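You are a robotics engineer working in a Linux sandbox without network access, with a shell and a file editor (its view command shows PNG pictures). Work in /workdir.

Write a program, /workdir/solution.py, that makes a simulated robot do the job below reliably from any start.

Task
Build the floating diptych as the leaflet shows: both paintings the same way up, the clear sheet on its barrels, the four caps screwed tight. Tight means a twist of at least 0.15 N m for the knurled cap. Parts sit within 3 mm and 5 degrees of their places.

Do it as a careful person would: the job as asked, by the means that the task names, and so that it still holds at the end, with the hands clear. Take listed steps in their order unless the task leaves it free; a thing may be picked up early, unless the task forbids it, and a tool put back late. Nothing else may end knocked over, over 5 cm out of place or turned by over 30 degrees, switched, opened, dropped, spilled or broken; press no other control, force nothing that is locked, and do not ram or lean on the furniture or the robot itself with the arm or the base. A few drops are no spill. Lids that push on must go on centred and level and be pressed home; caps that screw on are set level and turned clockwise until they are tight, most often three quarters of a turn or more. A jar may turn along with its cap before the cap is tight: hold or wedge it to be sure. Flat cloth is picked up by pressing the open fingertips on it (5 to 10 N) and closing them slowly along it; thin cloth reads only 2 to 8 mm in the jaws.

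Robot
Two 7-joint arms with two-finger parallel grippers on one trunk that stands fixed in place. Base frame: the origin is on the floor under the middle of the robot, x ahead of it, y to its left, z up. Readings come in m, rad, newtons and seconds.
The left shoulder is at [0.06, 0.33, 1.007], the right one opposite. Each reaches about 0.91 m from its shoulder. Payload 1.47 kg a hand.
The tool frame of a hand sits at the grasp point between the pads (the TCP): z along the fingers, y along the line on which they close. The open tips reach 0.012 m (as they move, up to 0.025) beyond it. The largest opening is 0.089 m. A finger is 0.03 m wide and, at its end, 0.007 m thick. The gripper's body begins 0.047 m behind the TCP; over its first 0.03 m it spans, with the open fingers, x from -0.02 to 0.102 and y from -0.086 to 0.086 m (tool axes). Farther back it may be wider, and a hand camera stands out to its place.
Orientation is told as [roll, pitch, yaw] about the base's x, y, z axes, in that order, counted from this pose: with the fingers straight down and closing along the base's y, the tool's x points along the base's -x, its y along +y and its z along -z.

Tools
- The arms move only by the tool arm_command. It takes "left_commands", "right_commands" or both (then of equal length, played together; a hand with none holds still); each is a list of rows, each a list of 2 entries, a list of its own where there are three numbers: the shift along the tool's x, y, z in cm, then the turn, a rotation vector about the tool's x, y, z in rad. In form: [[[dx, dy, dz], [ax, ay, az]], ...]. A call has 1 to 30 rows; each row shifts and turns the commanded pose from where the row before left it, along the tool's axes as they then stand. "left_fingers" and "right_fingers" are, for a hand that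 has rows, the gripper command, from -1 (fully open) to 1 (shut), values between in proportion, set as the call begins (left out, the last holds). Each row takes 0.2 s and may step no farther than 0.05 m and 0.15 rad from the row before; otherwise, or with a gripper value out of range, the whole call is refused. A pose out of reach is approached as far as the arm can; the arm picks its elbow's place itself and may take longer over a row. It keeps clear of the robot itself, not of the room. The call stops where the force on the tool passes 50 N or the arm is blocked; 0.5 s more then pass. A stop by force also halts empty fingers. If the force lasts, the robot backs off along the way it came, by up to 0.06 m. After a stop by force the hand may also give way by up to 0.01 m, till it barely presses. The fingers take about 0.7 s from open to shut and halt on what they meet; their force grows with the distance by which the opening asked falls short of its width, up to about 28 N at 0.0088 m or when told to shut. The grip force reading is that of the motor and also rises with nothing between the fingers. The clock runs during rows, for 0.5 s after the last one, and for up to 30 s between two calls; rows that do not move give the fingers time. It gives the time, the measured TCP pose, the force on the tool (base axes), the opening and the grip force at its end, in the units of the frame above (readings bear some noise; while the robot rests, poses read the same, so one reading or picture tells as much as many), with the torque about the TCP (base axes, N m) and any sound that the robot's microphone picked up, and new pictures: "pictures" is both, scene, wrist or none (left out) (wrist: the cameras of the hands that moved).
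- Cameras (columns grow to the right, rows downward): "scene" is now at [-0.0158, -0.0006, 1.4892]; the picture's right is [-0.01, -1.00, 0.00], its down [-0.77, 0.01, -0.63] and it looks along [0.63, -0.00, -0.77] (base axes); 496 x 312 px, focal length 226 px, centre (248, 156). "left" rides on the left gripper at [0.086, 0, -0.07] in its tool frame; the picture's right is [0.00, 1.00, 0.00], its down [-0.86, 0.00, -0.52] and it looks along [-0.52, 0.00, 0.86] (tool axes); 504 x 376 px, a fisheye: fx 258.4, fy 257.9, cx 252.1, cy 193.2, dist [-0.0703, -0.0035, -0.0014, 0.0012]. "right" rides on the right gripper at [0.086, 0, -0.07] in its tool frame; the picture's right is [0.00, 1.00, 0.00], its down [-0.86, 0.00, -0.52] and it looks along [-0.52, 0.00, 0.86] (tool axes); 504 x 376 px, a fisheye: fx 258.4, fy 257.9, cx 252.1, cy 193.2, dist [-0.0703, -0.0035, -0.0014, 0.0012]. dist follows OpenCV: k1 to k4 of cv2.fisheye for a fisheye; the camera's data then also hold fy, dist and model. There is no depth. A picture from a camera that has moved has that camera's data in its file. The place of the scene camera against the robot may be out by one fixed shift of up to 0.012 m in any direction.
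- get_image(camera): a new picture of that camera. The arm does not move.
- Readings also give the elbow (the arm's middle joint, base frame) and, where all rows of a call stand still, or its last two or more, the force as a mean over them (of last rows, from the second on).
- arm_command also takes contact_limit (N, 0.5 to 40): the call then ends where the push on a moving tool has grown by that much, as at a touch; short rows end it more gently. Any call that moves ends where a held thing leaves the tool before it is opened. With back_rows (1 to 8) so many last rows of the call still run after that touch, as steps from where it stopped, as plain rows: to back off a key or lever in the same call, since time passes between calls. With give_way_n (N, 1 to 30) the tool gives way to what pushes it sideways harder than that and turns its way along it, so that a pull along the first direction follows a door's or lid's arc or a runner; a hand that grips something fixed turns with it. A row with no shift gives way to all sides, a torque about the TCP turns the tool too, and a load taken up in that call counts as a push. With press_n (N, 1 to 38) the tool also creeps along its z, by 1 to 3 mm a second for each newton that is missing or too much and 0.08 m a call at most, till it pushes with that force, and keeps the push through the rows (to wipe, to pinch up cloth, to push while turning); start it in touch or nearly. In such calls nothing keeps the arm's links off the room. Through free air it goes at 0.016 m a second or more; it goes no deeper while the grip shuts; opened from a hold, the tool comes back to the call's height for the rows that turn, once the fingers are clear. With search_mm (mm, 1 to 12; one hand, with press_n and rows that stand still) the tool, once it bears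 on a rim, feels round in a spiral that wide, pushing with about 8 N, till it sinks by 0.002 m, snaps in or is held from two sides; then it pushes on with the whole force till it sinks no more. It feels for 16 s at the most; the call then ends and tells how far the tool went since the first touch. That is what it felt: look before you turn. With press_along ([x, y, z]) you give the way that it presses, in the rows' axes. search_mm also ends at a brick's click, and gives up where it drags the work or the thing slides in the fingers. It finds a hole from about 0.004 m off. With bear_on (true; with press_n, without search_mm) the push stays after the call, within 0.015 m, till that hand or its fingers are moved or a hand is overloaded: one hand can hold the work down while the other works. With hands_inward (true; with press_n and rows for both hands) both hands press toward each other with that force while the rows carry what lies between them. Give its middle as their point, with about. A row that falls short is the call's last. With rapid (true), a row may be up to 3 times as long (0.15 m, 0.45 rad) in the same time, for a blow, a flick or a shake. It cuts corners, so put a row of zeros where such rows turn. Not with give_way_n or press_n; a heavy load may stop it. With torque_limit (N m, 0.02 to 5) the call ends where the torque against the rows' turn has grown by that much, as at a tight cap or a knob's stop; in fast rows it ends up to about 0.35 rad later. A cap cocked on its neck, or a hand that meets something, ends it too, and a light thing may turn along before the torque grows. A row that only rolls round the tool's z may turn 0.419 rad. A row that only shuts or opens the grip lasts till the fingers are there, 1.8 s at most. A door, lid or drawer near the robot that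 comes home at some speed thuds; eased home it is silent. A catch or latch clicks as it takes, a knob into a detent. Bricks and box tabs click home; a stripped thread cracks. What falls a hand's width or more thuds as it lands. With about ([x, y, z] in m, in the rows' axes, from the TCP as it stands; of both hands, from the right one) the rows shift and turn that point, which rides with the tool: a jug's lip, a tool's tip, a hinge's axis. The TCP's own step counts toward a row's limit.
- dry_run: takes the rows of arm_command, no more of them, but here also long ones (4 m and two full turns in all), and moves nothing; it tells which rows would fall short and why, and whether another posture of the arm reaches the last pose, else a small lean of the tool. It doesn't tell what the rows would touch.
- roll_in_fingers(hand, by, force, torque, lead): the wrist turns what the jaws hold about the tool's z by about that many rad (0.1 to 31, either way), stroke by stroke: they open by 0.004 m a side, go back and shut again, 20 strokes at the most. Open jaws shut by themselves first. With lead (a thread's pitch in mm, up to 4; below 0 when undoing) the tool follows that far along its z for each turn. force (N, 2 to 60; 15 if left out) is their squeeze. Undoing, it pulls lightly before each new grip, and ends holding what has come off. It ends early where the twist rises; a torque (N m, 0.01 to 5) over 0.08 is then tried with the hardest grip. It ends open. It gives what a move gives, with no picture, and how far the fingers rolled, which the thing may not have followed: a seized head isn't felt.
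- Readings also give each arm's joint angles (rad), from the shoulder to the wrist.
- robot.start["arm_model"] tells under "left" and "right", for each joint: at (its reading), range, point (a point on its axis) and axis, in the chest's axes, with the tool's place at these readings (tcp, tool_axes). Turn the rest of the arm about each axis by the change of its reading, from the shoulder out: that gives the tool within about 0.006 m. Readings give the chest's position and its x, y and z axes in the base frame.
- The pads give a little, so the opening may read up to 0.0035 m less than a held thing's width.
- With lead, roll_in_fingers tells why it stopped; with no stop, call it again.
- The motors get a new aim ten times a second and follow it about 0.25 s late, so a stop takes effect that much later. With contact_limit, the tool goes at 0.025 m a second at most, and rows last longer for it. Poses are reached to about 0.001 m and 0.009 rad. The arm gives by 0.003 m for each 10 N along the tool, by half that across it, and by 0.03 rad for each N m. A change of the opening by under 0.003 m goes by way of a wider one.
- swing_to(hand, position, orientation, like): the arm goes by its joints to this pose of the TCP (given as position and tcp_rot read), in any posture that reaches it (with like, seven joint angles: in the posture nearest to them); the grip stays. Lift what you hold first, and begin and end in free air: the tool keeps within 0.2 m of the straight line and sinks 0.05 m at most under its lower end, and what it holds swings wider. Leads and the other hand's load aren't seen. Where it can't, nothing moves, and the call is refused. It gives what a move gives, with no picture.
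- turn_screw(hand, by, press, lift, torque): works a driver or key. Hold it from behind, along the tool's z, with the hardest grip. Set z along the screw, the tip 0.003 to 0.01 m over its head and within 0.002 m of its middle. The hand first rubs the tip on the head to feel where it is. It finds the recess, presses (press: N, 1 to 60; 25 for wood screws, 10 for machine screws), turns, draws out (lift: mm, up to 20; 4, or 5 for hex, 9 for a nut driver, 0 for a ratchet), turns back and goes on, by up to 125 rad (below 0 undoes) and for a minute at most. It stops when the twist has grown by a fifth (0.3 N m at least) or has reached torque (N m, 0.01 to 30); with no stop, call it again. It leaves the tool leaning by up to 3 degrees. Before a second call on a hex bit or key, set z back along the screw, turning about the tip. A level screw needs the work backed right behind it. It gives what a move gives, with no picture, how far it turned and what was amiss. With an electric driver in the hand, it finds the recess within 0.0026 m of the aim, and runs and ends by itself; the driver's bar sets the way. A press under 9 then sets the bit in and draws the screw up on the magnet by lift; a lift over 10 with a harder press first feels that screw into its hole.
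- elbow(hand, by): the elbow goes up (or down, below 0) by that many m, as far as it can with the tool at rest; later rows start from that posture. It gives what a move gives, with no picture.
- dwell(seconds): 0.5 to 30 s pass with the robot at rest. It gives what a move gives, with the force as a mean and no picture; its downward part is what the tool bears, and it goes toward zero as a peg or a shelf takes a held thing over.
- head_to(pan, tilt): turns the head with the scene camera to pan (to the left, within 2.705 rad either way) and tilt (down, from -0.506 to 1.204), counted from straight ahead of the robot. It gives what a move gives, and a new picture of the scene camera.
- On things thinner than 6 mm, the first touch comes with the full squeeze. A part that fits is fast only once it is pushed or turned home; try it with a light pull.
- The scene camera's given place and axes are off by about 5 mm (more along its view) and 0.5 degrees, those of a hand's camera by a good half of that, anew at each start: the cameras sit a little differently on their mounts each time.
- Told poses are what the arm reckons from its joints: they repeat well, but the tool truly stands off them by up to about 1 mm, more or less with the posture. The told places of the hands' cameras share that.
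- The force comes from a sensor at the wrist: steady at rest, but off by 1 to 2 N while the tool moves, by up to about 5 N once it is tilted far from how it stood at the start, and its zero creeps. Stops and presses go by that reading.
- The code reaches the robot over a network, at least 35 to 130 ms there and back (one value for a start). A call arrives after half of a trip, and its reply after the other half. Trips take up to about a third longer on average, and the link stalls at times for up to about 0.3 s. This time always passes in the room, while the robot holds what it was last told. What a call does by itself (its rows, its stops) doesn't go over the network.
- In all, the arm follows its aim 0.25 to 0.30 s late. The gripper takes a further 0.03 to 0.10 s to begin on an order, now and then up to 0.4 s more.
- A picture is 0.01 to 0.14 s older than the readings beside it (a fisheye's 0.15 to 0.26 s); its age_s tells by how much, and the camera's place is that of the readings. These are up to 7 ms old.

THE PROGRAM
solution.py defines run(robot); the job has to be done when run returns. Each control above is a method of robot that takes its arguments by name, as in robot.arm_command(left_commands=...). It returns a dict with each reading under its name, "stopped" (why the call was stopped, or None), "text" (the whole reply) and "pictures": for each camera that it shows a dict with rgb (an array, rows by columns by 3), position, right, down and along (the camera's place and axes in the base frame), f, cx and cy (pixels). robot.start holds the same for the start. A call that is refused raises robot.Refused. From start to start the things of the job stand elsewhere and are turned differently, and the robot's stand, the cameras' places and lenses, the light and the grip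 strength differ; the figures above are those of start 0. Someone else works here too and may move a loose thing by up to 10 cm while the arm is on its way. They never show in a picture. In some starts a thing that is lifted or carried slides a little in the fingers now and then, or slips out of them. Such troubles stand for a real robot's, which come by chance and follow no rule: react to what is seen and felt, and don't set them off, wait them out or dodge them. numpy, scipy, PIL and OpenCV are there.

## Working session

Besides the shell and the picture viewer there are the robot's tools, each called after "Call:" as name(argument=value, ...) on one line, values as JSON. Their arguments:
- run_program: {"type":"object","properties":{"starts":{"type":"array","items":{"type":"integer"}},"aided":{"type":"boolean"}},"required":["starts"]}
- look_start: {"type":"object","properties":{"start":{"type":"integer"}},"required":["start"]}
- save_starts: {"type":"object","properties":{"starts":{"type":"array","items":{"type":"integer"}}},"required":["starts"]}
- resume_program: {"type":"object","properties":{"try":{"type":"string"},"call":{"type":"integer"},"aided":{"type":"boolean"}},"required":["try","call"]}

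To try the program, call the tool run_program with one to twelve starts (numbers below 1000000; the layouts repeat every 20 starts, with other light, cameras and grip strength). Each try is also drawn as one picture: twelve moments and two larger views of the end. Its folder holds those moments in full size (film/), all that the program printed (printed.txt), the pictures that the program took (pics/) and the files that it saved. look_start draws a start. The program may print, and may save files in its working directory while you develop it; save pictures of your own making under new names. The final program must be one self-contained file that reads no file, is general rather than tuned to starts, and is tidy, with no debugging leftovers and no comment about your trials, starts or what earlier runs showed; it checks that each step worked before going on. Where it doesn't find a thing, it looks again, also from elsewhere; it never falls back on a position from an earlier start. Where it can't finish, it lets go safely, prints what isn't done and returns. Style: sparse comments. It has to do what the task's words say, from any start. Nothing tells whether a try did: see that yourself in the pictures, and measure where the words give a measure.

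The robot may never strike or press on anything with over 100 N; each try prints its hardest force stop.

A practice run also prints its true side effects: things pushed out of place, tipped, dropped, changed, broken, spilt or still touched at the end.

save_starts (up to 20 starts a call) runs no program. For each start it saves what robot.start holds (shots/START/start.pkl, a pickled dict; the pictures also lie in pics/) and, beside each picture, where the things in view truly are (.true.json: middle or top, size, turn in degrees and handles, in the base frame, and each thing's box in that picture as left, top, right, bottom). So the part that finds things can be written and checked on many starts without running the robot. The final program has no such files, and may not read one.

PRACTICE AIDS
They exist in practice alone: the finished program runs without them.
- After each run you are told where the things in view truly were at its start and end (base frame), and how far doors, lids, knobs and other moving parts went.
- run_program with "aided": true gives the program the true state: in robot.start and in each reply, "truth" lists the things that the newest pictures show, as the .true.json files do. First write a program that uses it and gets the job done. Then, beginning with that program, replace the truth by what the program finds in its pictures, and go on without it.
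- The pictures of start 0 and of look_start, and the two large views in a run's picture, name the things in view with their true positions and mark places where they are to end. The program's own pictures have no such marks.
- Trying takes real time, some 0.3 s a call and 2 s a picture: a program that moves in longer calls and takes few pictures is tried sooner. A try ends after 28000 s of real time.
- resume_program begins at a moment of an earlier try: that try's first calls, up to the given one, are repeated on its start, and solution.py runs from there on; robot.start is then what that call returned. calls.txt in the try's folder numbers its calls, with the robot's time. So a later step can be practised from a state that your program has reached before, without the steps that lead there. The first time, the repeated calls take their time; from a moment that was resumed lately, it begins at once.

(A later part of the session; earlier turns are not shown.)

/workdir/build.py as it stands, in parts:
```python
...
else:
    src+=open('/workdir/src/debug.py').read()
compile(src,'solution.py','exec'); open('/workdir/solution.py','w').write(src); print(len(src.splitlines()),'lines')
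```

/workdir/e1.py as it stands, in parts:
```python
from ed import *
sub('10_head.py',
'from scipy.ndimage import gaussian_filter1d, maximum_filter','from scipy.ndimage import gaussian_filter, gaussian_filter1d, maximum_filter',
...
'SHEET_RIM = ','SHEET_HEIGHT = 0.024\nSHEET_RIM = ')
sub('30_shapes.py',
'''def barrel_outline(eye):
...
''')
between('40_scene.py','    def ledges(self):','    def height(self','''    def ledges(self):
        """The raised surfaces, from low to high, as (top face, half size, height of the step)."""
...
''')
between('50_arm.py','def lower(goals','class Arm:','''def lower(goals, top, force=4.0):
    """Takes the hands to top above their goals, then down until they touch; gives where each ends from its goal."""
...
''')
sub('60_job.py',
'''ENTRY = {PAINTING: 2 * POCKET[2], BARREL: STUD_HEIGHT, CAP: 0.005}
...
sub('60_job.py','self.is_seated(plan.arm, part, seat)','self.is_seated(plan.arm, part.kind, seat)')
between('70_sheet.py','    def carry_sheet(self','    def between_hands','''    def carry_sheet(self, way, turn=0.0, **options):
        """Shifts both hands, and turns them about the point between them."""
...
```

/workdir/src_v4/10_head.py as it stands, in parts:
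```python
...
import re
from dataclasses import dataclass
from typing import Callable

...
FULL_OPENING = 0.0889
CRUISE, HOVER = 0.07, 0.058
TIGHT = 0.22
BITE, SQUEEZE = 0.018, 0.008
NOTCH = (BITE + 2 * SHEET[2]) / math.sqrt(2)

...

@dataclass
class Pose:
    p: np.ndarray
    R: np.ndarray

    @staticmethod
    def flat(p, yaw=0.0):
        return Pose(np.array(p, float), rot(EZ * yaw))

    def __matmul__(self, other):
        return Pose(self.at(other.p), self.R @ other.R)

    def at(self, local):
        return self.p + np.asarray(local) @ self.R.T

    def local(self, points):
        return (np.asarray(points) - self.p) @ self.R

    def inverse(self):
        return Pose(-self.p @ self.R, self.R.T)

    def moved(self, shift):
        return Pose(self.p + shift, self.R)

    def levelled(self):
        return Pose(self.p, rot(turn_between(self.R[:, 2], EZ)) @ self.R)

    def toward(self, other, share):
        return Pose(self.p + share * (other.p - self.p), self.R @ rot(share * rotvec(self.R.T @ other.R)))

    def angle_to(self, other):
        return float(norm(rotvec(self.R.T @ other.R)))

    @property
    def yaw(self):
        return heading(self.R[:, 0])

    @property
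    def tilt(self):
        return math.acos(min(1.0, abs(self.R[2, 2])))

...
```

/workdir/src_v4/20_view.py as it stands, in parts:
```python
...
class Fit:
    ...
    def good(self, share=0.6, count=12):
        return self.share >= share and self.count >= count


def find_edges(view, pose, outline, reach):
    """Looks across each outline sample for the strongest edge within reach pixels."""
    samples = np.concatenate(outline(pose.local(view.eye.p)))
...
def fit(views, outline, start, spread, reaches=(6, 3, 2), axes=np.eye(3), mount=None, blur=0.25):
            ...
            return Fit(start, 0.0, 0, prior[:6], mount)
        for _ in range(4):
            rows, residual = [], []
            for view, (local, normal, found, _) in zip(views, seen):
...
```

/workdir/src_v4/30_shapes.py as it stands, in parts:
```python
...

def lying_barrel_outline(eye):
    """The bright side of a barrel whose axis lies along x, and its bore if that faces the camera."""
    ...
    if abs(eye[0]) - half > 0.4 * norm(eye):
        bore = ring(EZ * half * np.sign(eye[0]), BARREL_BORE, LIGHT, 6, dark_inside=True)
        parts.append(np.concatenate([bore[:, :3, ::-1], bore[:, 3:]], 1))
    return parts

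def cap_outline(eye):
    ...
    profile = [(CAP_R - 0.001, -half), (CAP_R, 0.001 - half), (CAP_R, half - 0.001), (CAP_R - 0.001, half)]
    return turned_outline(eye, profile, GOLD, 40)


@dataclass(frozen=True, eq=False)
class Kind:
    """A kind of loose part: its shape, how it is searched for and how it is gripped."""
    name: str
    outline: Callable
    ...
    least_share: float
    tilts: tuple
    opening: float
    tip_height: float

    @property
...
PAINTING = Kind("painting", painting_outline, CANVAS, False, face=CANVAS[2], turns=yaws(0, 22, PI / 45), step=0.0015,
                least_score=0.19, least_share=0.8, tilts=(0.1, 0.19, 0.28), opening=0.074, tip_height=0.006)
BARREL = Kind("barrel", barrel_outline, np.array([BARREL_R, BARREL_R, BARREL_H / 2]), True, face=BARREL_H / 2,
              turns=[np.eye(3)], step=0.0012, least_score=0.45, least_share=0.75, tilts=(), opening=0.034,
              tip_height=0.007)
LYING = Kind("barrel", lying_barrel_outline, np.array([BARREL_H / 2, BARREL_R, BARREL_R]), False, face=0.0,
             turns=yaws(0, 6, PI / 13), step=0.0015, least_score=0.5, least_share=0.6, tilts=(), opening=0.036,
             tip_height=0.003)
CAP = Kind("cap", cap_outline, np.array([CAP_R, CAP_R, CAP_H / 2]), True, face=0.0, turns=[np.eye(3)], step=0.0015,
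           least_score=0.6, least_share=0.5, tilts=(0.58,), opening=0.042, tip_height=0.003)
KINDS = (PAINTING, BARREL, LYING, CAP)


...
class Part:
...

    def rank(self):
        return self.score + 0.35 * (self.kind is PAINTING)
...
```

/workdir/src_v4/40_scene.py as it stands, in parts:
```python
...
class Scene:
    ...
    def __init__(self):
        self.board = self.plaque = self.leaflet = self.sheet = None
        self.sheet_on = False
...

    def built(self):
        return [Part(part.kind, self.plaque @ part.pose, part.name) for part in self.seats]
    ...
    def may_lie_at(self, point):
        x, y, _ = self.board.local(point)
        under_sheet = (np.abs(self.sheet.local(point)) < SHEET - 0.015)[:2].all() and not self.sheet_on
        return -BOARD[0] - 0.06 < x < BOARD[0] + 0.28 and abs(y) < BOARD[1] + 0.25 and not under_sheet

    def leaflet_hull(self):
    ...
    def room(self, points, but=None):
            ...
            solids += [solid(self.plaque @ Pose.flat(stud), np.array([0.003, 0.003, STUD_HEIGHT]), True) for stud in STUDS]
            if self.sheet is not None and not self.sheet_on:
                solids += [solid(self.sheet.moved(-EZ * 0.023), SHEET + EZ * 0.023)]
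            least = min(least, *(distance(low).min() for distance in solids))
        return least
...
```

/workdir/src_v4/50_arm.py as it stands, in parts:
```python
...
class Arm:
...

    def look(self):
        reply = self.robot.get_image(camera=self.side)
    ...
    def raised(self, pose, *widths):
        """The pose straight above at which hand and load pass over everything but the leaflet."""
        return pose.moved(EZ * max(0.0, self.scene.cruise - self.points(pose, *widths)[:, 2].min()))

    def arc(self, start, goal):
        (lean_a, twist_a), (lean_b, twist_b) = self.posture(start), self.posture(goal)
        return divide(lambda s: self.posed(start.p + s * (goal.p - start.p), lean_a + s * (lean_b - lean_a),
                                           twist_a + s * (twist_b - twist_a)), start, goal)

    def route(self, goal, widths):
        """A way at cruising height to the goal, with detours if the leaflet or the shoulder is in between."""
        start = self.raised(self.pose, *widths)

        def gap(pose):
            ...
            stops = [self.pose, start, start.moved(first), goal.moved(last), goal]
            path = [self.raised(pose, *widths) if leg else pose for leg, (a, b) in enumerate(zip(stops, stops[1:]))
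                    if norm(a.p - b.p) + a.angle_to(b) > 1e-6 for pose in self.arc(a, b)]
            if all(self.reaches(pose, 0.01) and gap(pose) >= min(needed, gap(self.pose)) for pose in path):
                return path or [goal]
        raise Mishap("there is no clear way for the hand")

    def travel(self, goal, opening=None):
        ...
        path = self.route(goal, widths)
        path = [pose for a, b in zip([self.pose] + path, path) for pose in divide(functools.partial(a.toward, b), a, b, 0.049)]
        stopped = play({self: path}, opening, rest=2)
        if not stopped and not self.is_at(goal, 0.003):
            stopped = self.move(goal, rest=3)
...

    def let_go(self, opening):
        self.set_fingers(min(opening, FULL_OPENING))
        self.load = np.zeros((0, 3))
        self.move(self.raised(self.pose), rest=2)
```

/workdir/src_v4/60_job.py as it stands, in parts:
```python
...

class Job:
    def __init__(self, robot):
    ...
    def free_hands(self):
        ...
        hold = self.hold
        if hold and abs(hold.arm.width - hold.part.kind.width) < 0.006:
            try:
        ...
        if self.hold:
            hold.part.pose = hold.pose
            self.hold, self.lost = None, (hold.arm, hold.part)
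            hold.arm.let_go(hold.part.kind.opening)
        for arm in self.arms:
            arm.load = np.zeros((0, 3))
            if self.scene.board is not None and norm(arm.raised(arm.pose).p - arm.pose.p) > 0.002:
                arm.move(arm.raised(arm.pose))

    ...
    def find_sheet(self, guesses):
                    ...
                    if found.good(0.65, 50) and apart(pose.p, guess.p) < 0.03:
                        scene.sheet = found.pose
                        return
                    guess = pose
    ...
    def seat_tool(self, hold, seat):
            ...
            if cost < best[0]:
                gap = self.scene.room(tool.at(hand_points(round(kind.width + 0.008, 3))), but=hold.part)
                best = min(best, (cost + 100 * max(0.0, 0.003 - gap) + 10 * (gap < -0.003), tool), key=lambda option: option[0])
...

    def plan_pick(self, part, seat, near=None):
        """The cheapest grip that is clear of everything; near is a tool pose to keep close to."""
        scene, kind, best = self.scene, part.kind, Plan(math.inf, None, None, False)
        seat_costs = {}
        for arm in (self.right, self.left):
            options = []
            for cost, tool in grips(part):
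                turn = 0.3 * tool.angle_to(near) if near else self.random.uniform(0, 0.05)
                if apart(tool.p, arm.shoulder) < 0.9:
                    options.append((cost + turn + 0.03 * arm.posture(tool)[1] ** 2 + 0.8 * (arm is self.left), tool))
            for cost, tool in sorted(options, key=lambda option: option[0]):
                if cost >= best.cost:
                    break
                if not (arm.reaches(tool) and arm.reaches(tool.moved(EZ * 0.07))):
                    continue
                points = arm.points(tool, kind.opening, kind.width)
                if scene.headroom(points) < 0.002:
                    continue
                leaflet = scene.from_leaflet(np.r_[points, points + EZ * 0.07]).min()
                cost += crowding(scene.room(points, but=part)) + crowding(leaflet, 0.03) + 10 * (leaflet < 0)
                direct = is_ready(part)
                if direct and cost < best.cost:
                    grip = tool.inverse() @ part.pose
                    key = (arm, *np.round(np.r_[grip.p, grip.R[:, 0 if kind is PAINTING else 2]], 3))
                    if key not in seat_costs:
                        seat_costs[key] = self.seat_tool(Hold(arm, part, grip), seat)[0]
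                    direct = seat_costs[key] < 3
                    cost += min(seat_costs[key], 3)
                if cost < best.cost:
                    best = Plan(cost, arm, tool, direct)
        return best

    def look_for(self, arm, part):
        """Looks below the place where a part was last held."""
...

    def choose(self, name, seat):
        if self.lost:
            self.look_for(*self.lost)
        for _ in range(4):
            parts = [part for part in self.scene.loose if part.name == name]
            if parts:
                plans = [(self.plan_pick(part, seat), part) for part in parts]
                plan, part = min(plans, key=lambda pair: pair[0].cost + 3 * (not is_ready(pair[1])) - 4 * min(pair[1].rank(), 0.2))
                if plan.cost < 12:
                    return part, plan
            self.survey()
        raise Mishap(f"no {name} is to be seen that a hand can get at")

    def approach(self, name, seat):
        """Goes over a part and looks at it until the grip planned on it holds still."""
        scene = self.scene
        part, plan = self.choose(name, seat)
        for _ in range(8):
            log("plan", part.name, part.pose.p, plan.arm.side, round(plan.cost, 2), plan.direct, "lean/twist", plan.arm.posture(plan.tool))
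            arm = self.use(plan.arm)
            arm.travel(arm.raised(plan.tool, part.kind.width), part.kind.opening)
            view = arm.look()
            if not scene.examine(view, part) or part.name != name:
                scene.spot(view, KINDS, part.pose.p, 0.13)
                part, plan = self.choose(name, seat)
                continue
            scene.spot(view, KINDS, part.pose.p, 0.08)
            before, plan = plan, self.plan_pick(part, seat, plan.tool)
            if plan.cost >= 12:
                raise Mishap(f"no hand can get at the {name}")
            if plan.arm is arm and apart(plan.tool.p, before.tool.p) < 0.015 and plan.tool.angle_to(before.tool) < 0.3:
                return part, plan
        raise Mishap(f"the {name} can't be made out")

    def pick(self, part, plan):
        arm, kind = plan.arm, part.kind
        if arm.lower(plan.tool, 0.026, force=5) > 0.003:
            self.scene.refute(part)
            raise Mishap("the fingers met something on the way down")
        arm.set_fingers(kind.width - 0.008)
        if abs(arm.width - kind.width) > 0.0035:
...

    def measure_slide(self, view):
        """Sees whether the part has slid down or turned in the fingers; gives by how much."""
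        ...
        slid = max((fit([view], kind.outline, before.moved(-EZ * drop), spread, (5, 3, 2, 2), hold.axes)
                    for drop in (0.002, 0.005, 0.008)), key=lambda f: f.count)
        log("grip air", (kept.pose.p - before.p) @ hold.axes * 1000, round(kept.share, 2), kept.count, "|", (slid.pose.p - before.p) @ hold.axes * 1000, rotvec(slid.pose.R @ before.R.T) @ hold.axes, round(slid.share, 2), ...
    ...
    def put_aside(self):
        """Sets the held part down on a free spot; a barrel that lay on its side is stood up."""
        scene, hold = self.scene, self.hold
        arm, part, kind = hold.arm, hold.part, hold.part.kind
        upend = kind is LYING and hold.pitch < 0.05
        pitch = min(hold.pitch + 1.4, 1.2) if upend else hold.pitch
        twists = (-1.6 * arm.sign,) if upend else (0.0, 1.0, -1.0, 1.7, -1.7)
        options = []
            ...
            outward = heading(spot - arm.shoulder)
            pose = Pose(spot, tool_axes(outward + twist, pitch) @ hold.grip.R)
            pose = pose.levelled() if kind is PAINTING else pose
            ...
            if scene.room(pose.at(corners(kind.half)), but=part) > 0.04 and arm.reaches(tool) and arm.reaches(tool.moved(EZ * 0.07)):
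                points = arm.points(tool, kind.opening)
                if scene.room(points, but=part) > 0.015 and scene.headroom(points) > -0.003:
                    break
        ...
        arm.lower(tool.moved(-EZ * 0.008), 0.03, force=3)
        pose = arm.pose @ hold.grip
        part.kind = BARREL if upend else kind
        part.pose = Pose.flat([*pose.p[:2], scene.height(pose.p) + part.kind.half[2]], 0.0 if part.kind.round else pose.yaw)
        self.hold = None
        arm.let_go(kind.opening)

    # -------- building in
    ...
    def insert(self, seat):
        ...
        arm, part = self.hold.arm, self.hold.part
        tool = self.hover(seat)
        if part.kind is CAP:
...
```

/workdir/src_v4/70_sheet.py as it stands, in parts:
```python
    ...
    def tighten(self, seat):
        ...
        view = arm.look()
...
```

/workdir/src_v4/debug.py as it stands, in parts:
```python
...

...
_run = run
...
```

View /workdir/v/a.png

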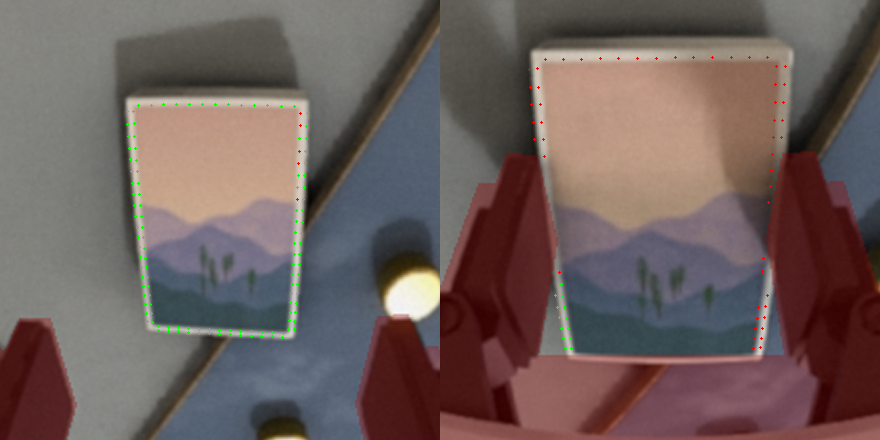

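```bash
cd /workdir; cat > e2.py <<'E'
from ed import *
sub('10_head.py',
'CRUISE, HOVER = 0.07, 0.058\n', 'CRUISE, CARRY, HOVER = 0.07, 0.035, 0.058\nLIGHT_SQUEEZE, SQUEEZE = 0.0045, 0.008\n',
'BITE, SQUEEZE = 0.018, 0.008\n', 'BITE = 0.018\n',
'from dataclasses import dataclass\n', 'from dataclasses import dataclass, replace\n')
sub('20_view.py',
'''        return self.share >= share and self.count >= count
''','''        return self.share >= share and self.count >= count

    def support(self):
        return self.share * self.count
''')
sub('30_shapes.py',
'''def lying_barrel_outline(eye):''','''def on_side(samples):
    """Swaps x and z in an outline."""
    return np.concatenate([samples[:, :3, ::-1], samples[:, 3:]], 1)


def lying_barrel_outline(eye):''',
'''        bore = ring(EZ * half * np.sign(eye[0]), BARREL_BORE, LIGHT, 6, dark_inside=True)
        parts.append(np.concatenate([bore[:, :3, ::-1], bore[:, 3:]], 1))
''','''        parts.append(on_side(ring(EZ * half * np.sign(eye[0]), BARREL_BORE, LIGHT, 6, dark_inside=True)))
''',
'''    return turned_outline(eye, profile, GOLD, 40)
''','''    return turned_outline(eye, profile, GOLD, 40)


def wheel_outline(eye):
    """A cap on its side, with its closed face toward x."""
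    return [on_side(samples) for samples in cap_outline(eye[::-1])]
''',
'''    tilts: tuple
    opening: float
    tip_height: float
''','''    tilts: tuple = ()
    tip_height: float = 0.003
''',
'''least_share=0.8, tilts=(0.1, 0.19, 0.28), opening=0.074, tip_height=0.006)''','''least_share=0.8, tilts=(0.1, 0.19, 0.28), tip_height=0.006)''',
'''least_share=0.75, tilts=(), opening=0.034,
              tip_height=0.007)''','least_share=0.75)',
'''least_share=0.6, tilts=(), opening=0.036,
             tip_height=0.003)''','least_share=0.6)',
'''tilts=(0.58,), opening=0.042, tip_height=0.003)
KINDS = (PAINTING, BARREL, LYING, CAP)
''','''tilts=(0.58,))
WHEEL = Kind("cap", wheel_outline, np.array([CAP_H / 2, CAP_R, CAP_R]), False, face=0.0, turns=LYING.turns, step=0.0015,
             least_score=0.5, least_share=0.5)
FLIPPED = replace(CAP)
KINDS = (PAINTING, BARREL, LYING, CAP)
UPENDED = {LYING: BARREL, FLIPPED: WHEEL, WHEEL: CAP}
''',
'''    def rank(self):''','''    def leans(self):
        return self.kind.round and self.pose.tilt > 0.07

    def is_ready(self):
        """Whether the part can go to its seat as it lies."""
        return not self.leans() and self.kind not in UPENDED

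    def rank(self):''')
sub('40_scene.py',
'self.board = self.plaque = self.leaflet = self.sheet = None','self.board = self.plaque = self.leaflet = self.sheet = self.stand = None',
'''    def built(self):''','''    def carry_height(self, points):
        """Loads go low, so that they can't fall far, except near the plaque and the sheet's stand."""
        beside = [norm(np.maximum(np.abs(pose.local(points)) - PLAQUE, 0)[:, :2]) for pose in (self.plaque, self.stand)]
        return self.board.p[2] + np.interp(np.minimum(*beside), [0.05, 0.11], [CRUISE, CARRY])

    def built(self):''',
'''        under_sheet = (np.abs(self.sheet.local(point)) < SHEET - 0.015)[:2].all() and not self.sheet_on
        return -BOARD[0] - 0.06 < x < BOARD[0] + 0.28 and abs(y) < BOARD[1] + 0.25 and not under_sheet
''','''        on_stand = (np.abs(self.stand.local(point)) < SHEET - 0.015)[:2].all()
        return -BOARD[0] - 0.06 < x < BOARD[0] + 0.28 and abs(y) < BOARD[1] + 0.25 and not on_stand
''',
'''            if self.sheet is not None and not self.sheet_on:
                solids += [solid(self.sheet.moved(-EZ * 0.023), SHEET + EZ * 0.023)]
''','''            solids += [solid(self.stand.moved(-EZ * 0.023), SHEET + EZ * 0.023)]
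''')
sub('50_arm.py',
'''        return pose.moved(EZ * max(0.0, self.scene.cruise - self.points(pose, *widths)[:, 2].min()))
''','''        points = self.points(pose, *widths)
        needed = self.scene.carry_height(points) if len(self.load) else self.scene.cruise
        return pose.moved(EZ * max(0.0, (needed - points[:, 2]).max()))
''',
'''        start = self.raised(self.pose, *widths)
''','''        start, sink = self.raised(self.pose, *widths), EZ * (0.1 if len(self.load) else 0.0)
''',
'''            path = [self.raised(pose, *widths) if leg else pose for leg, (a, b) in enumerate(zip(stops, stops[1:]))
                    if norm(a.p - b.p) + a.angle_to(b) > 1e-6 for pose in self.arc(a, b)]
''','''            path = [self.raised(pose.moved(-sink), *widths) if leg else pose
                    for leg, (a, b) in enumerate(zip(stops, stops[1:]))
                    if norm(a.p - b.p) + a.angle_to(b) > 1e-6 for pose in self.arc(a, b)]
''',
'''                return path or [goal]
''','''                return path[:-1] + [goal]
''',
'''        return divide(lambda s: self.posed(start.p + s * (goal.p - start.p), lean_a + s * (lean_b - lean_a),
                                           twist_a + s * (twist_b - twist_a)), start, goal)
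''','''        return divide(lambda s: self.posed(start.p + s * (goal.p - start.p), lean_a + s * (lean_b - lean_a),
                                           twist_a + s * (twist_b - twist_a)), start, goal, self.stride)
''',
'''    def look(self):''','''    @property
    def stride(self):
        return 0.028 if len(self.load) else ROW_SHIFT

    def look(self):''',
'''        path = [pose for a, b in zip([self.pose] + path, path) for pose in divide(functools.partial(a.toward, b), a, b, 0.049)]
''','''        path = [pose for a, b in zip([self.pose] + path, path)
                for pose in divide(functools.partial(a.toward, b), a, b, min(0.049, 1.2 * self.stride))]
''',
'''    def let_go(self, opening):
        self.set_fingers(min(opening, FULL_OPENING))
''','''    def let_go(self, opening):
        self.set_fingers(opening)
''')
between('60_job.py','@dataclass\nclass Hold:','class Job:','''@dataclass
class Grip:
    """A way to take a part; tool is the tool's pose in the part's frame."""
    cost: float
    tool: Pose
    pitch: float
    width: float
    opening: float
    upends: bool


@dataclass
class Plan:
    cost: float
    arm: Arm
    grip: Grip
    tool: Pose
    direct: bool


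@dataclass
class Hold:
    """A part in a hand; offset is the part's pose in the tool's frame."""
    arm: Arm
    part: Part
    grip: Grip
    offset: Pose

    @property
    def pose(self):
        return self.arm.pose @ self.offset

    @property
    def axes(self):
        """Along the pads, across them and up."""
        across = self.arm.pose.R[:, 1]
        along = unit(np.cross(across, EZ))
        return np.stack([along, across, np.cross(along, across)], 1)

    def is_empty(self):
        return self.arm.width < self.grip.width - 0.0026

    def is_firm(self):
        return abs(self.arm.width - self.grip.width) < 0.0026

    def set_pose(self, pose):
        self.offset = self.arm.pose.inverse() @ pose
        self.arm.load = self.offset.at(corners(self.part.kind.half))

    def tool_for(self, pose):
        return pose @ self.offset.inverse()


def crowding(gap, wanted=0.012):
    return 60 * max(0.0, wanted - gap) + 4 * (gap < 0.003)


@functools.lru_cache(maxsize=None)
def grips(kind, leans):
    """The ways to take a part, cheapest first.

    To upend a part, the camera's side is lowered and the fingers keep off the end that becomes its foot.
    """
    on_its_side, found = kind in (LYING, WHEEL), []
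    sectors = 4 if on_its_side else 24 if kind.round and not leans else 2
    for facing, pitch, lift, shift in itertools.product(
            np.arange(sectors) * 2 * PI / sectors, (0.0, 0.15, -0.15, 0.3, -0.3, 0.45, 0.6, 0.75),
            (0.0, 0.003, 0.006, 0.009), (0.0, 0.008, -0.008)):
        axes = tool_axes(facing, pitch)
        upends = kind in UPENDED and pitch <= 0 and not shift and (kind.round or abs(axes[1, 1]) > 0.5)
        if upends:
            along = kind.half[0] - 0.0165 - 0.006 * pitch
            cost = 3 * abs(pitch + 0.15) + 2 * (kind is WHEEL and facing > 0)
        else:
            along = np.clip(-0.025 * pitch, -0.007, 0.007) + shift
            cost = 2.5 * pitch ** 2 + 80 * abs(shift) + 3 * (kind in UPENDED)
        height = kind.tip_height + lift - kind.half[2] + 0.015 * abs(math.sin(pitch)) + along * math.sin(pitch)
        if height < (-0.001 if on_its_side else kind.half[2] - 0.004) and (upends or abs(along) < 0.0085):
            width = 2 * kind.extent(np.eye(3), axes[:, 1])
            tool = Pose(EZ * height - axes @ [along, 0, fingertip(width)], axes)
            found += [Grip(cost + 120 * lift + extra, tool, pitch, width, width + slack, upends)
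                      for slack, extra in ((0.017, 0.0), (0.008, 1.0))]
    return sorted(found, key=lambda grip: grip.cost)


''')
sub('60_job.py',
'''        if hold and abs(hold.arm.width - hold.part.kind.width) < 0.006:''','''        if hold and not hold.is_empty():''',
'''            hold.arm.let_go(hold.part.kind.opening)
        for arm''','''            hold.arm.let_go(hold.grip.opening)
        for arm''',
'''                        scene.sheet = found.pose
''','''                        scene.sheet, scene.stand = found.pose, scene.stand or found.pose
''',
'''hand_points(round(kind.width + 0.008, 3))), but=hold.part)''','''hand_points(round(hold.grip.width + 0.008, 3))), but=hold.part)''')
between('60_job.py','    def plan_pick(','    def look_for(','''    def plan_pick(self, part, seat, near=None):
        """The cheapest grip that is clear of everything, if there is one; near is a tool pose to keep close to."""
        scene, best, least, seat_costs = self.scene, None, 12.0, {}
        frame = Pose.flat(part.pose.p, heading(part.pose.R[:, 2])) if part.leans() else part.pose
        for grip, arm in itertools.product(grips(part.kind, part.leans()), (self.right, self.left)):
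            if grip.cost >= least:
                break
            tool = frame @ grip.tool
            cost = grip.cost + 0.8 * (arm is self.left)
            cost += 0.3 * tool.angle_to(near) if near else self.random.uniform(0, 0.05)
            if cost >= least or apart(tool.p, arm.shoulder) > 0.9:
                continue
            cost += 0.03 * arm.posture(tool)[1] ** 2
            if cost >= least or not (arm.reaches(tool) and arm.reaches(tool.moved(EZ * CRUISE))):
                continue
            points = arm.points(tool, grip.opening, grip.width)
            if scene.headroom(points) < 0.002:
                continue
            leaflet = scene.from_leaflet(np.r_[points, points + EZ * CRUISE]).min()
            cost += crowding(scene.room(points, but=part)) + crowding(leaflet, 0.03) + 10 * (leaflet < 0)
            direct = part.is_ready()
            if direct and cost < least:
                offset = tool.inverse() @ part.pose
                key = (arm, *np.round(np.r_[offset.p, offset.R[:, 2 if part.kind.round else 0]], 3))
                if key not in seat_costs:
                    seat_costs[key] = self.seat_tool(Hold(arm, part, grip, offset), seat)[0]
                direct = seat_costs[key] < 3
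                cost += min(seat_costs[key], 3)
            if cost < least:
                best, least = Plan(cost, arm, grip, tool, direct), cost
        return best

''')
between('60_job.py','    def choose(','    def measure_slide(','''    def choose(self, name, seat):
        """The part to take next, and how; looks for more if there is none that a hand can get at."""
        scene = self.scene
        if self.lost:
            self.look_for(*self.lost)
        for _ in range(6):
            parts = [part for part in scene.loose if part.name == name]
            options = [(part, plan) for part, plan in ((part, self.plan_pick(part, seat)) for part in parts) if plan]
            if options:
                return min(options, key=lambda o: o[1].cost + 3 * (not o[0].is_ready()) - 4 * min(o[0].rank(), 0.2))
            rough = [part for part in parts if part.score < 1]
            if rough:
                place = rough[0].pose.p
                arm = min(self.arms, key=lambda arm: apart(arm.shoulder, place))
                scene.examine(self.view_of(arm, place, heading(place - arm.shoulder), 0.08), rough[0])
            else:
                self.survey()
        raise Mishap(f"no {name} is to be seen that a hand can get at")

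    def approach(self, name, seat):
        """Goes over a part and looks at it until the grip planned on it holds still."""
        scene = self.scene
        part, plan = self.choose(name, seat)
        for _ in range(8):
            log("plan", part.name, kind_name(part.kind), part.pose.p, plan.arm.side, round(plan.cost, 2), plan.direct, "lean/twist", plan.arm.posture(plan.tool), round(plan.grip.opening, 3))
            before, arm = plan, self.use(plan.arm)
            arm.travel(arm.raised(plan.tool, plan.grip.width), plan.grip.opening)
            view = arm.look()
            seen = scene.examine(view, part) and part.name == name
            scene.spot(view, KINDS, part.pose.p, 0.08 if seen else 0.13)
            plan = self.plan_pick(part, seat, plan.tool) if seen else None
            if not plan:
                part, plan = self.choose(name, seat)
            elif plan.arm is arm and plan.grip.opening == before.grip.opening \\
                    and apart(plan.tool.p, before.tool.p) < 0.015 and plan.tool.angle_to(before.tool) < 0.3:
                return part, plan
        raise Mishap(f"the {name} can't be made out")

    def pick(self, part, plan):
        arm, grip = plan.arm, plan.grip
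        if arm.lower(plan.tool, 0.026, force=5) > 0.003:
            self.scene.refute(part)
            raise Mishap("the fingers met something on the way down")
        arm.set_fingers(grip.width - LIGHT_SQUEEZE)
        hold = Hold(arm, part, grip, plan.tool.inverse() @ part.pose)
        if not hold.is_firm():
            arm.let_go(grip.opening)
            self.scene.refute(part)
            raise Mishap(f"the fingers missed the {part.name}")
        hold.set_pose(hold.pose.moved(EZ * (plan.tool.p[2] - arm.pose.p[2])))
        hold.offset.p[1] = 0.0
        self.hold = hold
        if part.is_ready():
            self.measure_grip(arm.look())
        if arm.move(arm.raised(arm.pose), shift=0.015) or not hold.is_firm():
            raise Mishap(f"the {part.name} slipped out")

    def measure_grip(self, view):
        """Sees where between the fingers the part stands, before it is lifted."""
        hold, kind = self.hold, self.hold.part.kind
        starts = [hold.pose.moved(hold.axes[:, 0] * shift) for shift in (0.0, -0.004, 0.004, -0.008, 0.008)]
        spreads = [[0.002, 0.0004, 1e-5, 1e-5, 1e-5, 1e-5]]
        if kind is PAINTING:
            spreads = [[0.002, 0.0004, 1e-5, 0.003, 0.003, 0.01], [0.002, 0.0004, 0.002, 0.02, 0.04, 0.01]]
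        for spread in spreads:
            found = max((fit([view], kind.outline, start, spread, (4, 3, 2), hold.axes) for start in starts), key=Fit.support)
            log("grip rest", (found.pose.p - hold.pose.p) @ hold.axes * 1000, round(found.share, 2), found.count, hold.arm.width)
            if found.good(0.88):
                break
        if not found.good(0.75 if kind is PAINTING else 0.5, 9):
            raise Mishap(f"the {hold.part.name} can't be made out in the fingers")
        hold.set_pose(found.pose)

''')
sub('60_job.py',
'''for drop in (0.002, 0.005, 0.008)), key=lambda f: f.count)''','''for drop in (0.002, 0.005, 0.008)), key=Fit.support)''',
'''        """Sets the held part down on a free spot; a barrel that lay on its side is stood up."""''',
'''        """Sets the held part down on a free spot, upended if it was taken for that."""''',
'''        upend = kind is LYING and hold.pitch < 0.05
        pitch = min(hold.pitch + 1.4, 1.2) if upend else hold.pitch
''','''        upend = hold.grip.upends
        pitch = min(hold.grip.pitch + 1.4, 1.2) if upend else hold.grip.pitch
''',
'''tool_axes(outward + twist, pitch) @ hold.grip.R)''','''tool_axes(outward + twist, pitch) @ hold.offset.R)''',
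'''                points = arm.points(tool, kind.opening)
                if scene.room(points, but=part) > 0.015''','''                points = arm.points(tool, hold.grip.opening)
                if scene.room(points, but=part) > 0.015''',
'''        pose = arm.pose @ hold.grip
        part.kind = BARREL if upend else kind
        part.pose = Pose.flat([*pose.p[:2], scene.height(pose.p) + part.kind.half[2]], 0.0 if part.kind.round else pose.yaw)
        self.hold = None
        arm.let_go(kind.opening)
''','''        pose = hold.pose
        part.kind = UPENDED[kind] if upend else kind
        yaw = 0.0 if part.kind.round else heading(-pose.R[:, 2]) if upend else pose.yaw
        part.pose = Pose.flat([*pose.p[:2], scene.height(pose.p) + part.kind.half[2]], yaw)
        self.hold = None
        arm.let_go(hold.grip.opening)
''',
'''        tool = self.hover(seat)
        if part.kind is CAP:''','''        tool = self.hover(seat)
        arm.set_fingers(part.kind.width - SQUEEZE)
        if part.kind is CAP:''',
'''        for _ in range(4):
            part, plan = self.approach(name, seat)''','''        for _ in range(6):
            part, plan = self.approach(name, seat)''')
sub('70_sheet.py',
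'''self.use(arm).travel(tool.moved(EZ * 0.055), CAP.opening)''','''self.use(arm).travel(tool.moved(EZ * 0.055), CAP.width + 0.017)''',
'''arm.let_go(CAP.opening)''','''arm.let_go(CAP.width + 0.017)''')
sub('debug.py','log = _Log()\n','''log = _Log()


def kind_name(kind):
    return {PAINTING: "P", BARREL: "B", LYING: "L", CAP: "C", WHEEL: "W", FLIPPED: "F"}[kind]


''')
E
python e2.py; python build.py; python chk.py; grep -n "is_ready(\|\.opening" src/[1-8]*.py | cut -c1-150; grep -h "roll \| cap \[" runs/014_start60/log.txt | cut -c1-330 | head -40
```

```text
1835 lines
unused local tip in finger_blocks
unused local half in finger_blocks
unused local out in turned_outline
unused local run in turned_outline
unused local tint in lying_barrel_outline
unused local ranked in loose
unused local back in leaflet_hull
unused local covers in note
unused local lean in tumbled_painting
unused local count in move
unused local heights in lower
unused local goal in lower
unused local sink in route
unused local cost in grips
unused local tool in grips
unused local middle in carry_sheet
unused local way in aim_sheet
unused local s in picture
unused globals []
long lines 36
src/30_shapes.py:137:    def is_ready(self):
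src/60_job.py:132:            hold.arm.let_go(hold.grip.opening)
src/60_job.py:298:            points = arm.points(tool, grip.opening, grip.width)
src/60_job.py:303:            direct = part.is_ready()
src/60_job.py:339:                return min(options, key=lambda o: o[1].cost + 3 * (not o[0].is_ready()) - 4 * min(o[0].rank(), 0.2))
src/60_job.py:354:            log("plan", part.name, kind_name(part.kind), part.pose.p, plan.arm.side, round(plan.cost, 2), plan.direct, "lean/twist",
src/60_job.py:356:            arm.travel(arm.raised(plan.tool, plan.grip.width), plan.grip.opening)
src/60_job.py:363:            elif plan.arm is arm and plan.grip.opening == before.grip.opening \
src/60_job.py:376:            arm.let_go(grip.opening)
src/60_job.py:382:        if part.is_ready():
src/60_job.py:442:                points = arm.points(tool, hold.grip.opening)
src/60_job.py:455:        arm.let_go(hold.grip.opening)
209 plan cap [0.4979 -0.1140 0.7549] right 0.25 True lean/twist ([0.0800 -0.2891 0.0000] -0.2214)
211   is cap [0.4978 -0.1130 0.7549] 0.02 0
224 seated? cap [0.8212 -0.0238 -0.0000] [-0.0000 0.0000 0.0000] 0.65 26
228 cap [0.8717 -0.1196 -0.0001] 0.85 34
231 roll left [0.6936 0.1103 0.8215] 424.9 (fingers rolled: 14.992 strokes: 6)
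232 roll left [0.6948 0.1110 0.8215] 459.7 (fingers rolled: 4.311 strokes: 4 stopped: the twist at the wrist rose to the torque asked for)
233 roll left [0.6950 0.1109 0.8215] 471.5 (fingers rolled: 0.017 strokes: 2 stopped: the twist at the wrist rose to the torque asked for)
236 seated? cap [0.7025 0.5852 -0.0000] [0.0000 -0.0000 -0.0000] 0.9 36
236 plan cap [0.4985 -0.4637 0.7459] right 0.01 True lean/twist ([-0.0000 -0.0000 0.0000] -0.4895)
240   is cap [0.4981 -0.4645 0.7459] -0.01 0
254 seated? cap [2.1 -0.6 -0.0] [0.0000 -0.0000 -0.0000] 0.85 34
257 cap [2.1 -0.2 -0.0] 0.75 30
260 roll right [0.6938 -0.0708 0.8222] 560.8 (fingers rolled: 14.992 strokes: 6)
261 roll right [0.6926 -0.0695 0.8210] 607.7 (fingers rolled: 6.789 strokes: 6 stopped: the twist at the wrist rose to the torque asked for)
262 roll right [0.6926 -0.0694 0.8211] 619.5 (fingers rolled: 0.017 strokes: 2 stopped: the twist at the wrist rose to the torque asked for)
265 seated? cap [2.1 -1.3 -0.0] [-0.0000 -0.0000 -0.0000] 0.78 31
265 plan cap [0.4313 -0.2150 0.7459] right 0.5 True lean/twist ([-0.0013 0.3000 0.0000] -0.2492)
268   is cap [0.4344 -0.2192 0.7510] -0.02 0.58
268 plan cap [0.4344 -0.2192 0.7510] right 0.19 False lean/twist ([0.0026 -0.1500 0.0000] -0.2982)
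271   is cap [0.4339 -0.2194 0.7515] 0 0.59
275 aside cap [0.4865 0.0202 0.7607] False ([0.0952 -0.1159 0.0000] 0)
280 plan cap [0.4866 0.0198 0.7549] right 0 True lean/twist ([0.0000 -0.0000 0.0000] 0.09857)
283   is cap [0.4897 0.0239 0.7549] -0 0
309 seated? cap [-0.0697 -0.1793 -0.0001] [-0.0000 0.0000 -0.0000] 0.9 36
312 cap [-0.1627 -0.2559 -0.0001] 0.82 33
315 roll right [0.5742 0.1098 0.8229] 747.1 (fingers rolled: 14.992 strokes: 6)
316 roll right [0.5740 0.1093 0.8225] 780.6 (fingers rolled: 4.119 strokes: 4 stopped: the twist at the wrist rose to the torque asked for)
317 roll right [0.5744 0.1098 0.8225] 793.5 (fingers rolled: 0.367 strokes: 2 stopped: the twist at the wrist rose to the torque asked for)
318 roll right [0.5743 0.1099 0.8228] 809 (fingers rolled: 0.768 strokes: 2 stopped: the twist at the wrist rose to the torque asked for)
319 roll right [0.5744 0.1099 0.8228] 820.4 (fingers rolled: 0.017 strokes: 2 stopped: the twist at the wrist rose to the torque asked for)
322 seated? cap [0.3387 -0.1604 -0.0001] [-0.0000 0.0000 0.0000] 0.88 35
428 plan cap [0.7804 -0.2475 0.7459] right 1.93 True lean/twist ([-0.0023 -0.7500 0.0000] -0.1557)
431   is cap [0.7782 -0.2573 0.7510] 0 0.52
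431 plan cap [0.7782 -0.2573 0.7510] right 0.77 False lean/twist ([-0.0041 -0.3000 0.0000] -0.1276)
434   is cap [0.7789 -0.2561 0.7509] 0.04 0.45
438 aside cap [0.4865 0.0202 0.7596] False ([0.2856 -0.3478 0.0000] 0)
443 plan cap [0.4874 0.0196 0.7549] right 0.01 True lean/twist ([0.0000 -0.0000 0.0000] 0.09975)
446   is cap [0.4825 0.0152 0.7549] 0.02 0
459 seated? cap [0.8 -1.8 -0.0] [-0.0000 -0.0000 -0.0000] 0.93 37
462 cap [1.2947 -1.2899 -0.0001] 0.82 33
```

```bash
cd /workdir; cat > x1.py <<'E'


def shoot(job, part, tag):
    arm = job.right
    outward = heading(part.pose.p - arm.shoulder)
    for twist, height, pitch in ((1.6, 0.075, -0.15), (0.6, 0.075, -0.15), (-0.4, 0.075, 0.0), (-1.5, 0.075, -0.15), (-1.5, 0.22, -0.25), (0.0, 0.12, 0.0)):
        axes = tool_axes(outward + twist, pitch)
        if height < 0.1:
            arm.travel(Pose(part.pose.p - axes @ [0, 0, fingertip(0.025)], axes), 0.042)
        else:
            job.view_of(arm, part.pose.p, outward + twist, height, pitch)
        reply = job.robot.get_image(camera="right")
        log.picture(arm, reply)
        near = min((t for t in reply["truth"] if "cap" in t["name"]), key=lambda t: apart(t["centre"], part.pose.p))
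        log("SHOT", tag, log.count, near)
    part.pose.p = np.array(near["centre"], float)


def _run(robot):
    job = Job(robot)
    job.get_bearings()
    job.survey()
    seat = Pose.flat(STUDS[3] + EZ * (SHEET_HEIGHT + SHEET[2] + THREAD_LENGTH + CAP_H / 2))
    part, plan = job.approach("cap", seat)
    if part.leans():
        job.pick(part, plan)
        job.put_aside()
        part, plan = job.approach("cap", seat)
    part.kind = FLIPPED
    for tag in ("wheel", "flipped"):
        plan = job.plan_pick(part, seat)
        log("plan", plan.cost, plan.grip.pitch, plan.grip.upends, plan.arm.side)
        job.use(plan.arm).travel(plan.arm.raised(plan.tool, plan.grip.width), plan.grip.opening)
        job.pick(part, plan)
        job.put_aside()
        log("believed", part.pose.p, part.pose.yaw)
        shoot(job, part, tag)
    job.stand_clear()
E
python build.py; cat x1.py >> solution.py
```

```text
1835 lines
```

Call:
run_program(starts=[1002,1006,1010,1016], aided=true)

```text
start 1002: the program ran to its end; ended at 110 s after 69 calls; force stops 0; side effects: fl cap0 is still touched; picture: runs/015_start1002/film.png
truly, at the start (base frame, m): summer painting middle [0.474, -0.213, 0.756], turned -5.0 degrees; evening painting middle [0.751, -0.274, 0.753], turned -151.0 degrees; clear cover sheet middle [0.575, 0.32, 0.796], turned -90.0 degrees; spacer barrel middle [0.396, -0.326, 0.76], turned 96.0 degrees; spacer barrel middle [0.416, 0.001, 0.76], turned -155.0 degrees; spacer barrel middle [0.473, -0.046, 0.76], turned 137.0 degrees; spacer barrel middle [0.504, -0.358, 0.76], turned 64.0 degrees; knurled cap middle [0.665, -0.178, 0.756], turned -40.0 degrees; knurled cap middle [0.665, -0.416, 0.756], turned 62.0 degrees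; knurled cap middle [0.672, -0.284, 0.756], turned 84.0 degrees; knurled cap middle [0.541, -0.401, 0.756], turned 145.0 degrees; walnut plaque middle [0.585, 0.02, 0.774], turned -90.0 degrees; blue work board middle [0.555, 0.02, 0.767], turned -90.0 degrees
truly, at the end (base frame, m): summer painting middle [0.474, -0.213, 0.756], turned -5.0 degrees; evening painting middle [0.751, -0.274, 0.753], turned -151.0 degrees; clear cover sheet middle [0.575, 0.32, 0.796], turned -90.0 degrees; spacer barrel middle [0.396, -0.326, 0.76], turned 96.0 degrees; spacer barrel middle [0.416, 0.001, 0.76], turned -155.0 degrees; spacer barrel middle [0.473, -0.046, 0.76], turned 137.0 degrees; spacer barrel middle [0.504, -0.358, 0.76], turned 64.0 degrees; knurled cap middle [0.665, -0.178, 0.817], turned -39.0 degrees; knurled cap middle [0.665, -0.416, 0.756], turned 62.0 degrees; knurled cap middle [0.672, -0.284, 0.756], turned 84.0 degrees; knurled cap middle [0.541, -0.401, 0.756], turned 145.0 degrees; walnut plaque middle [0.585, 0.02, 0.774], turned -90.0 degrees; blue work board middle [0.555, 0.02, 0.767], turned -90.0 degrees; diptych leaflet middle [0.868, 0.071, 0.873], turned -86.0 degrees
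CRASH 832, in run
    _run(_Counted(robot))
    ~~~~^^^^^^^^^^^^^^^^^
  File "solution.py", line 1870, in _run
    job.put_aside()
    ~~~~~~~~~~~~~^^
  File "solution.py", line 1472, in put_aside
    raise Mishap("there is no free spot on the table")
<run_path>.Mishap: there is no free spot on the table

start 1006: the program ran to its end; ended at 98 s after 57 calls; force stops 0; side effects: fl cap3 is still touched; picture: runs/015_start1006/film.png
truly, at the start (base frame, m): summer painting middle [0.536, -0.207, 0.756], turned 83.0 degrees; evening painting middle [0.309, 0.095, 0.756], turned 86.0 degrees; clear cover sheet middle [0.475, 0.42, 0.796], turned -90.0 degrees; spacer barrel middle [0.591, -0.051, 0.76], turned -117.0 degrees; spacer barrel middle [0.613, -0.212, 0.76], turned -163.0 degrees; spacer barrel middle [0.292, -0.194, 0.76], turned -94.0 degrees; spacer barrel middle [0.701, -0.126, 0.751], turned 179.0 degrees; knurled cap middle [0.377, 0.023, 0.756], turned 96.0 degrees; knurled cap middle [0.385, -0.378, 0.747], turned 178.0 degrees; knurled cap middle [0.329, -0.156, 0.756], turned -179.0 degrees; knurled cap middle [0.323, -0.273, 0.756], turned -91.0 degrees; walnut plaque middle [0.485, 0.12, 0.774], turned -90.0 degrees; blue work board middle [0.455, 0.12, 0.767], turned -90.0 degrees
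truly, at the end (base frame, m): summer painting middle [0.536, -0.207, 0.756], turned 83.0 degrees; evening painting middle [0.309, 0.095, 0.756], turned 86.0 degrees; clear cover sheet middle [0.475, 0.42, 0.796], turned -90.0 degrees; spacer barrel middle [0.591, -0.051, 0.76], turned -117.0 degrees; spacer barrel middle [0.613, -0.212, 0.76], turned -163.0 degrees; spacer barrel middle [0.292, -0.194, 0.76], turned -94.0 degrees; knurled cap middle [0.377, 0.023, 0.756], turned 96.0 degrees; knurled cap middle [0.385, -0.378, 0.747], turned 178.0 degrees; knurled cap middle [0.329, -0.156, 0.756], turned -179.0 degrees; knurled cap middle [0.323, -0.273, 0.792], turned -91.0 degrees; walnut plaque middle [0.485, 0.12, 0.774], turned -90.0 degrees; blue work board middle [0.455, 0.12, 0.767], turned -90.0 degrees
CRASH 832, in run
    _run(_Counted(robot))
    ~~~~^^^^^^^^^^^^^^^^^
  File "solution.py", line 1870, in _run
    job.put_aside()
    ~~~~~~~~~~~~~^^
  File "solution.py", line 1472, in put_aside
    raise Mishap("there is no free spot on the table")
<run_path>.Mishap: there is no free spot on the table

start 1010: the program ran to its end; ended at 174 s after 103 calls; force stops 0; side effects: none; picture: runs/015_start1010/film.png
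truly, at the start (base frame, m): summer painting middle [0.526, -0.07, 0.756], turned 18.0 degrees; evening painting middle [0.617, -0.395, 0.747], turned 77.0 degrees; clear cover sheet middle [0.575, 0.42, 0.796], turned -90.0 degrees; spacer barrel middle [0.774, -0.245, 0.751], turned 49.0 degrees; spacer barrel middle [0.516, -0.363, 0.751], turned -160.0 degrees; spacer barrel middle [0.451, -0.05, 0.76], turned 138.0 degrees; spacer barrel middle [0.82, -0.132, 0.751], turned 90.0 degrees; knurled cap middle [0.444, -0.371, 0.747], turned 70.0 degrees; knurled cap middle [0.555, -0.272, 0.756], turned -117.0 degrees; knurled cap middle [0.393, -0.214, 0.756], turned 41.0 degrees; knurled cap middle [0.409, -0.101, 0.756], turned -162.0 degrees; blue work board middle [0.555, 0.12, 0.767], turned -90.0 degrees; walnut plaque middle [0.585, 0.12, 0.774], turned -90.0 degrees
truly, at the end (base frame, m): summer painting middle [0.526, -0.07, 0.756], turned 18.0 degrees; evening painting middle [0.617, -0.395, 0.747], turned 77.0 degrees; clear cover sheet middle [0.575, 0.42, 0.796], turned -90.0 degrees; spacer barrel middle [0.516, -0.363, 0.751], turned -160.0 degrees; spacer barrel middle [0.451, -0.05, 0.76], turned 138.0 degrees; knurled cap middle [0.444, -0.371, 0.747], turned 70.0 degrees; knurled cap middle [0.616, -0.057, 0.756], turned 65.0 degrees; knurled cap middle [0.393, -0.214, 0.756], turned 41.0 degrees; knurled cap middle [0.409, -0.101, 0.756], turned -162.0 degrees

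start 1016: the program ran to its end; ended at 188 s after 120 calls; force stops 0; side effects: none; picture: runs/015_start1016/film.png
truly, at the start (base frame, m): summer painting middle [0.411, -0.188, 0.756], turned 61.0 degrees; evening painting middle [0.568, -0.465, 0.756], turned 63.0 degrees; clear cover sheet middle [0.575, 0.27, 0.796], turned -90.0 degrees; spacer barrel middle [0.594, -0.267, 0.76], turned -99.0 degrees; spacer barrel middle [0.443, -0.446, 0.76], turned -85.0 degrees; spacer barrel middle [0.527, -0.358, 0.76], turned 65.0 degrees; spacer barrel middle [0.485, -0.356, 0.76], turned 117.0 degrees; knurled cap middle [0.53, -0.231, 0.756], turned 160.0 degrees; knurled cap middle [0.823, -0.431, 0.747], turned 10.0 degrees; knurled cap middle [0.666, -0.323, 0.756], turned -23.0 degrees; knurled cap middle [0.674, -0.256, 0.756], turned 157.0 degrees; blue work board middle [0.555, -0.03, 0.767], turned -90.0 degrees; walnut plaque middle [0.585, -0.03, 0.774], turned -90.0 degrees
truly, at the end (base frame, m): summer painting middle [0.411, -0.188, 0.756], turned 61.0 degrees; evening painting middle [0.569, -0.465, 0.756], turned 63.0 degrees; clear cover sheet middle [0.575, 0.27, 0.796], turned -90.0 degrees; spacer barrel middle [0.594, -0.267, 0.76], turned -99.0 degrees; spacer barrel middle [0.443, -0.446, 0.76], turned -85.0 degrees; spacer barrel middle [0.527, -0.358, 0.76], turned 65.0 degrees; spacer barrel middle [0.485, -0.356, 0.76], turned 117.0 degrees; knurled cap middle [0.676, -0.347, 0.756], turned 71.0 degrees; knurled cap middle [0.823, -0.431, 0.747], turned 10.0 degrees; knurled cap middle [0.665, -0.322, 0.756], turned -23.0 degrees; knurled cap middle [0.674, -0.256, 0.756], turned 157.0 degrees
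```

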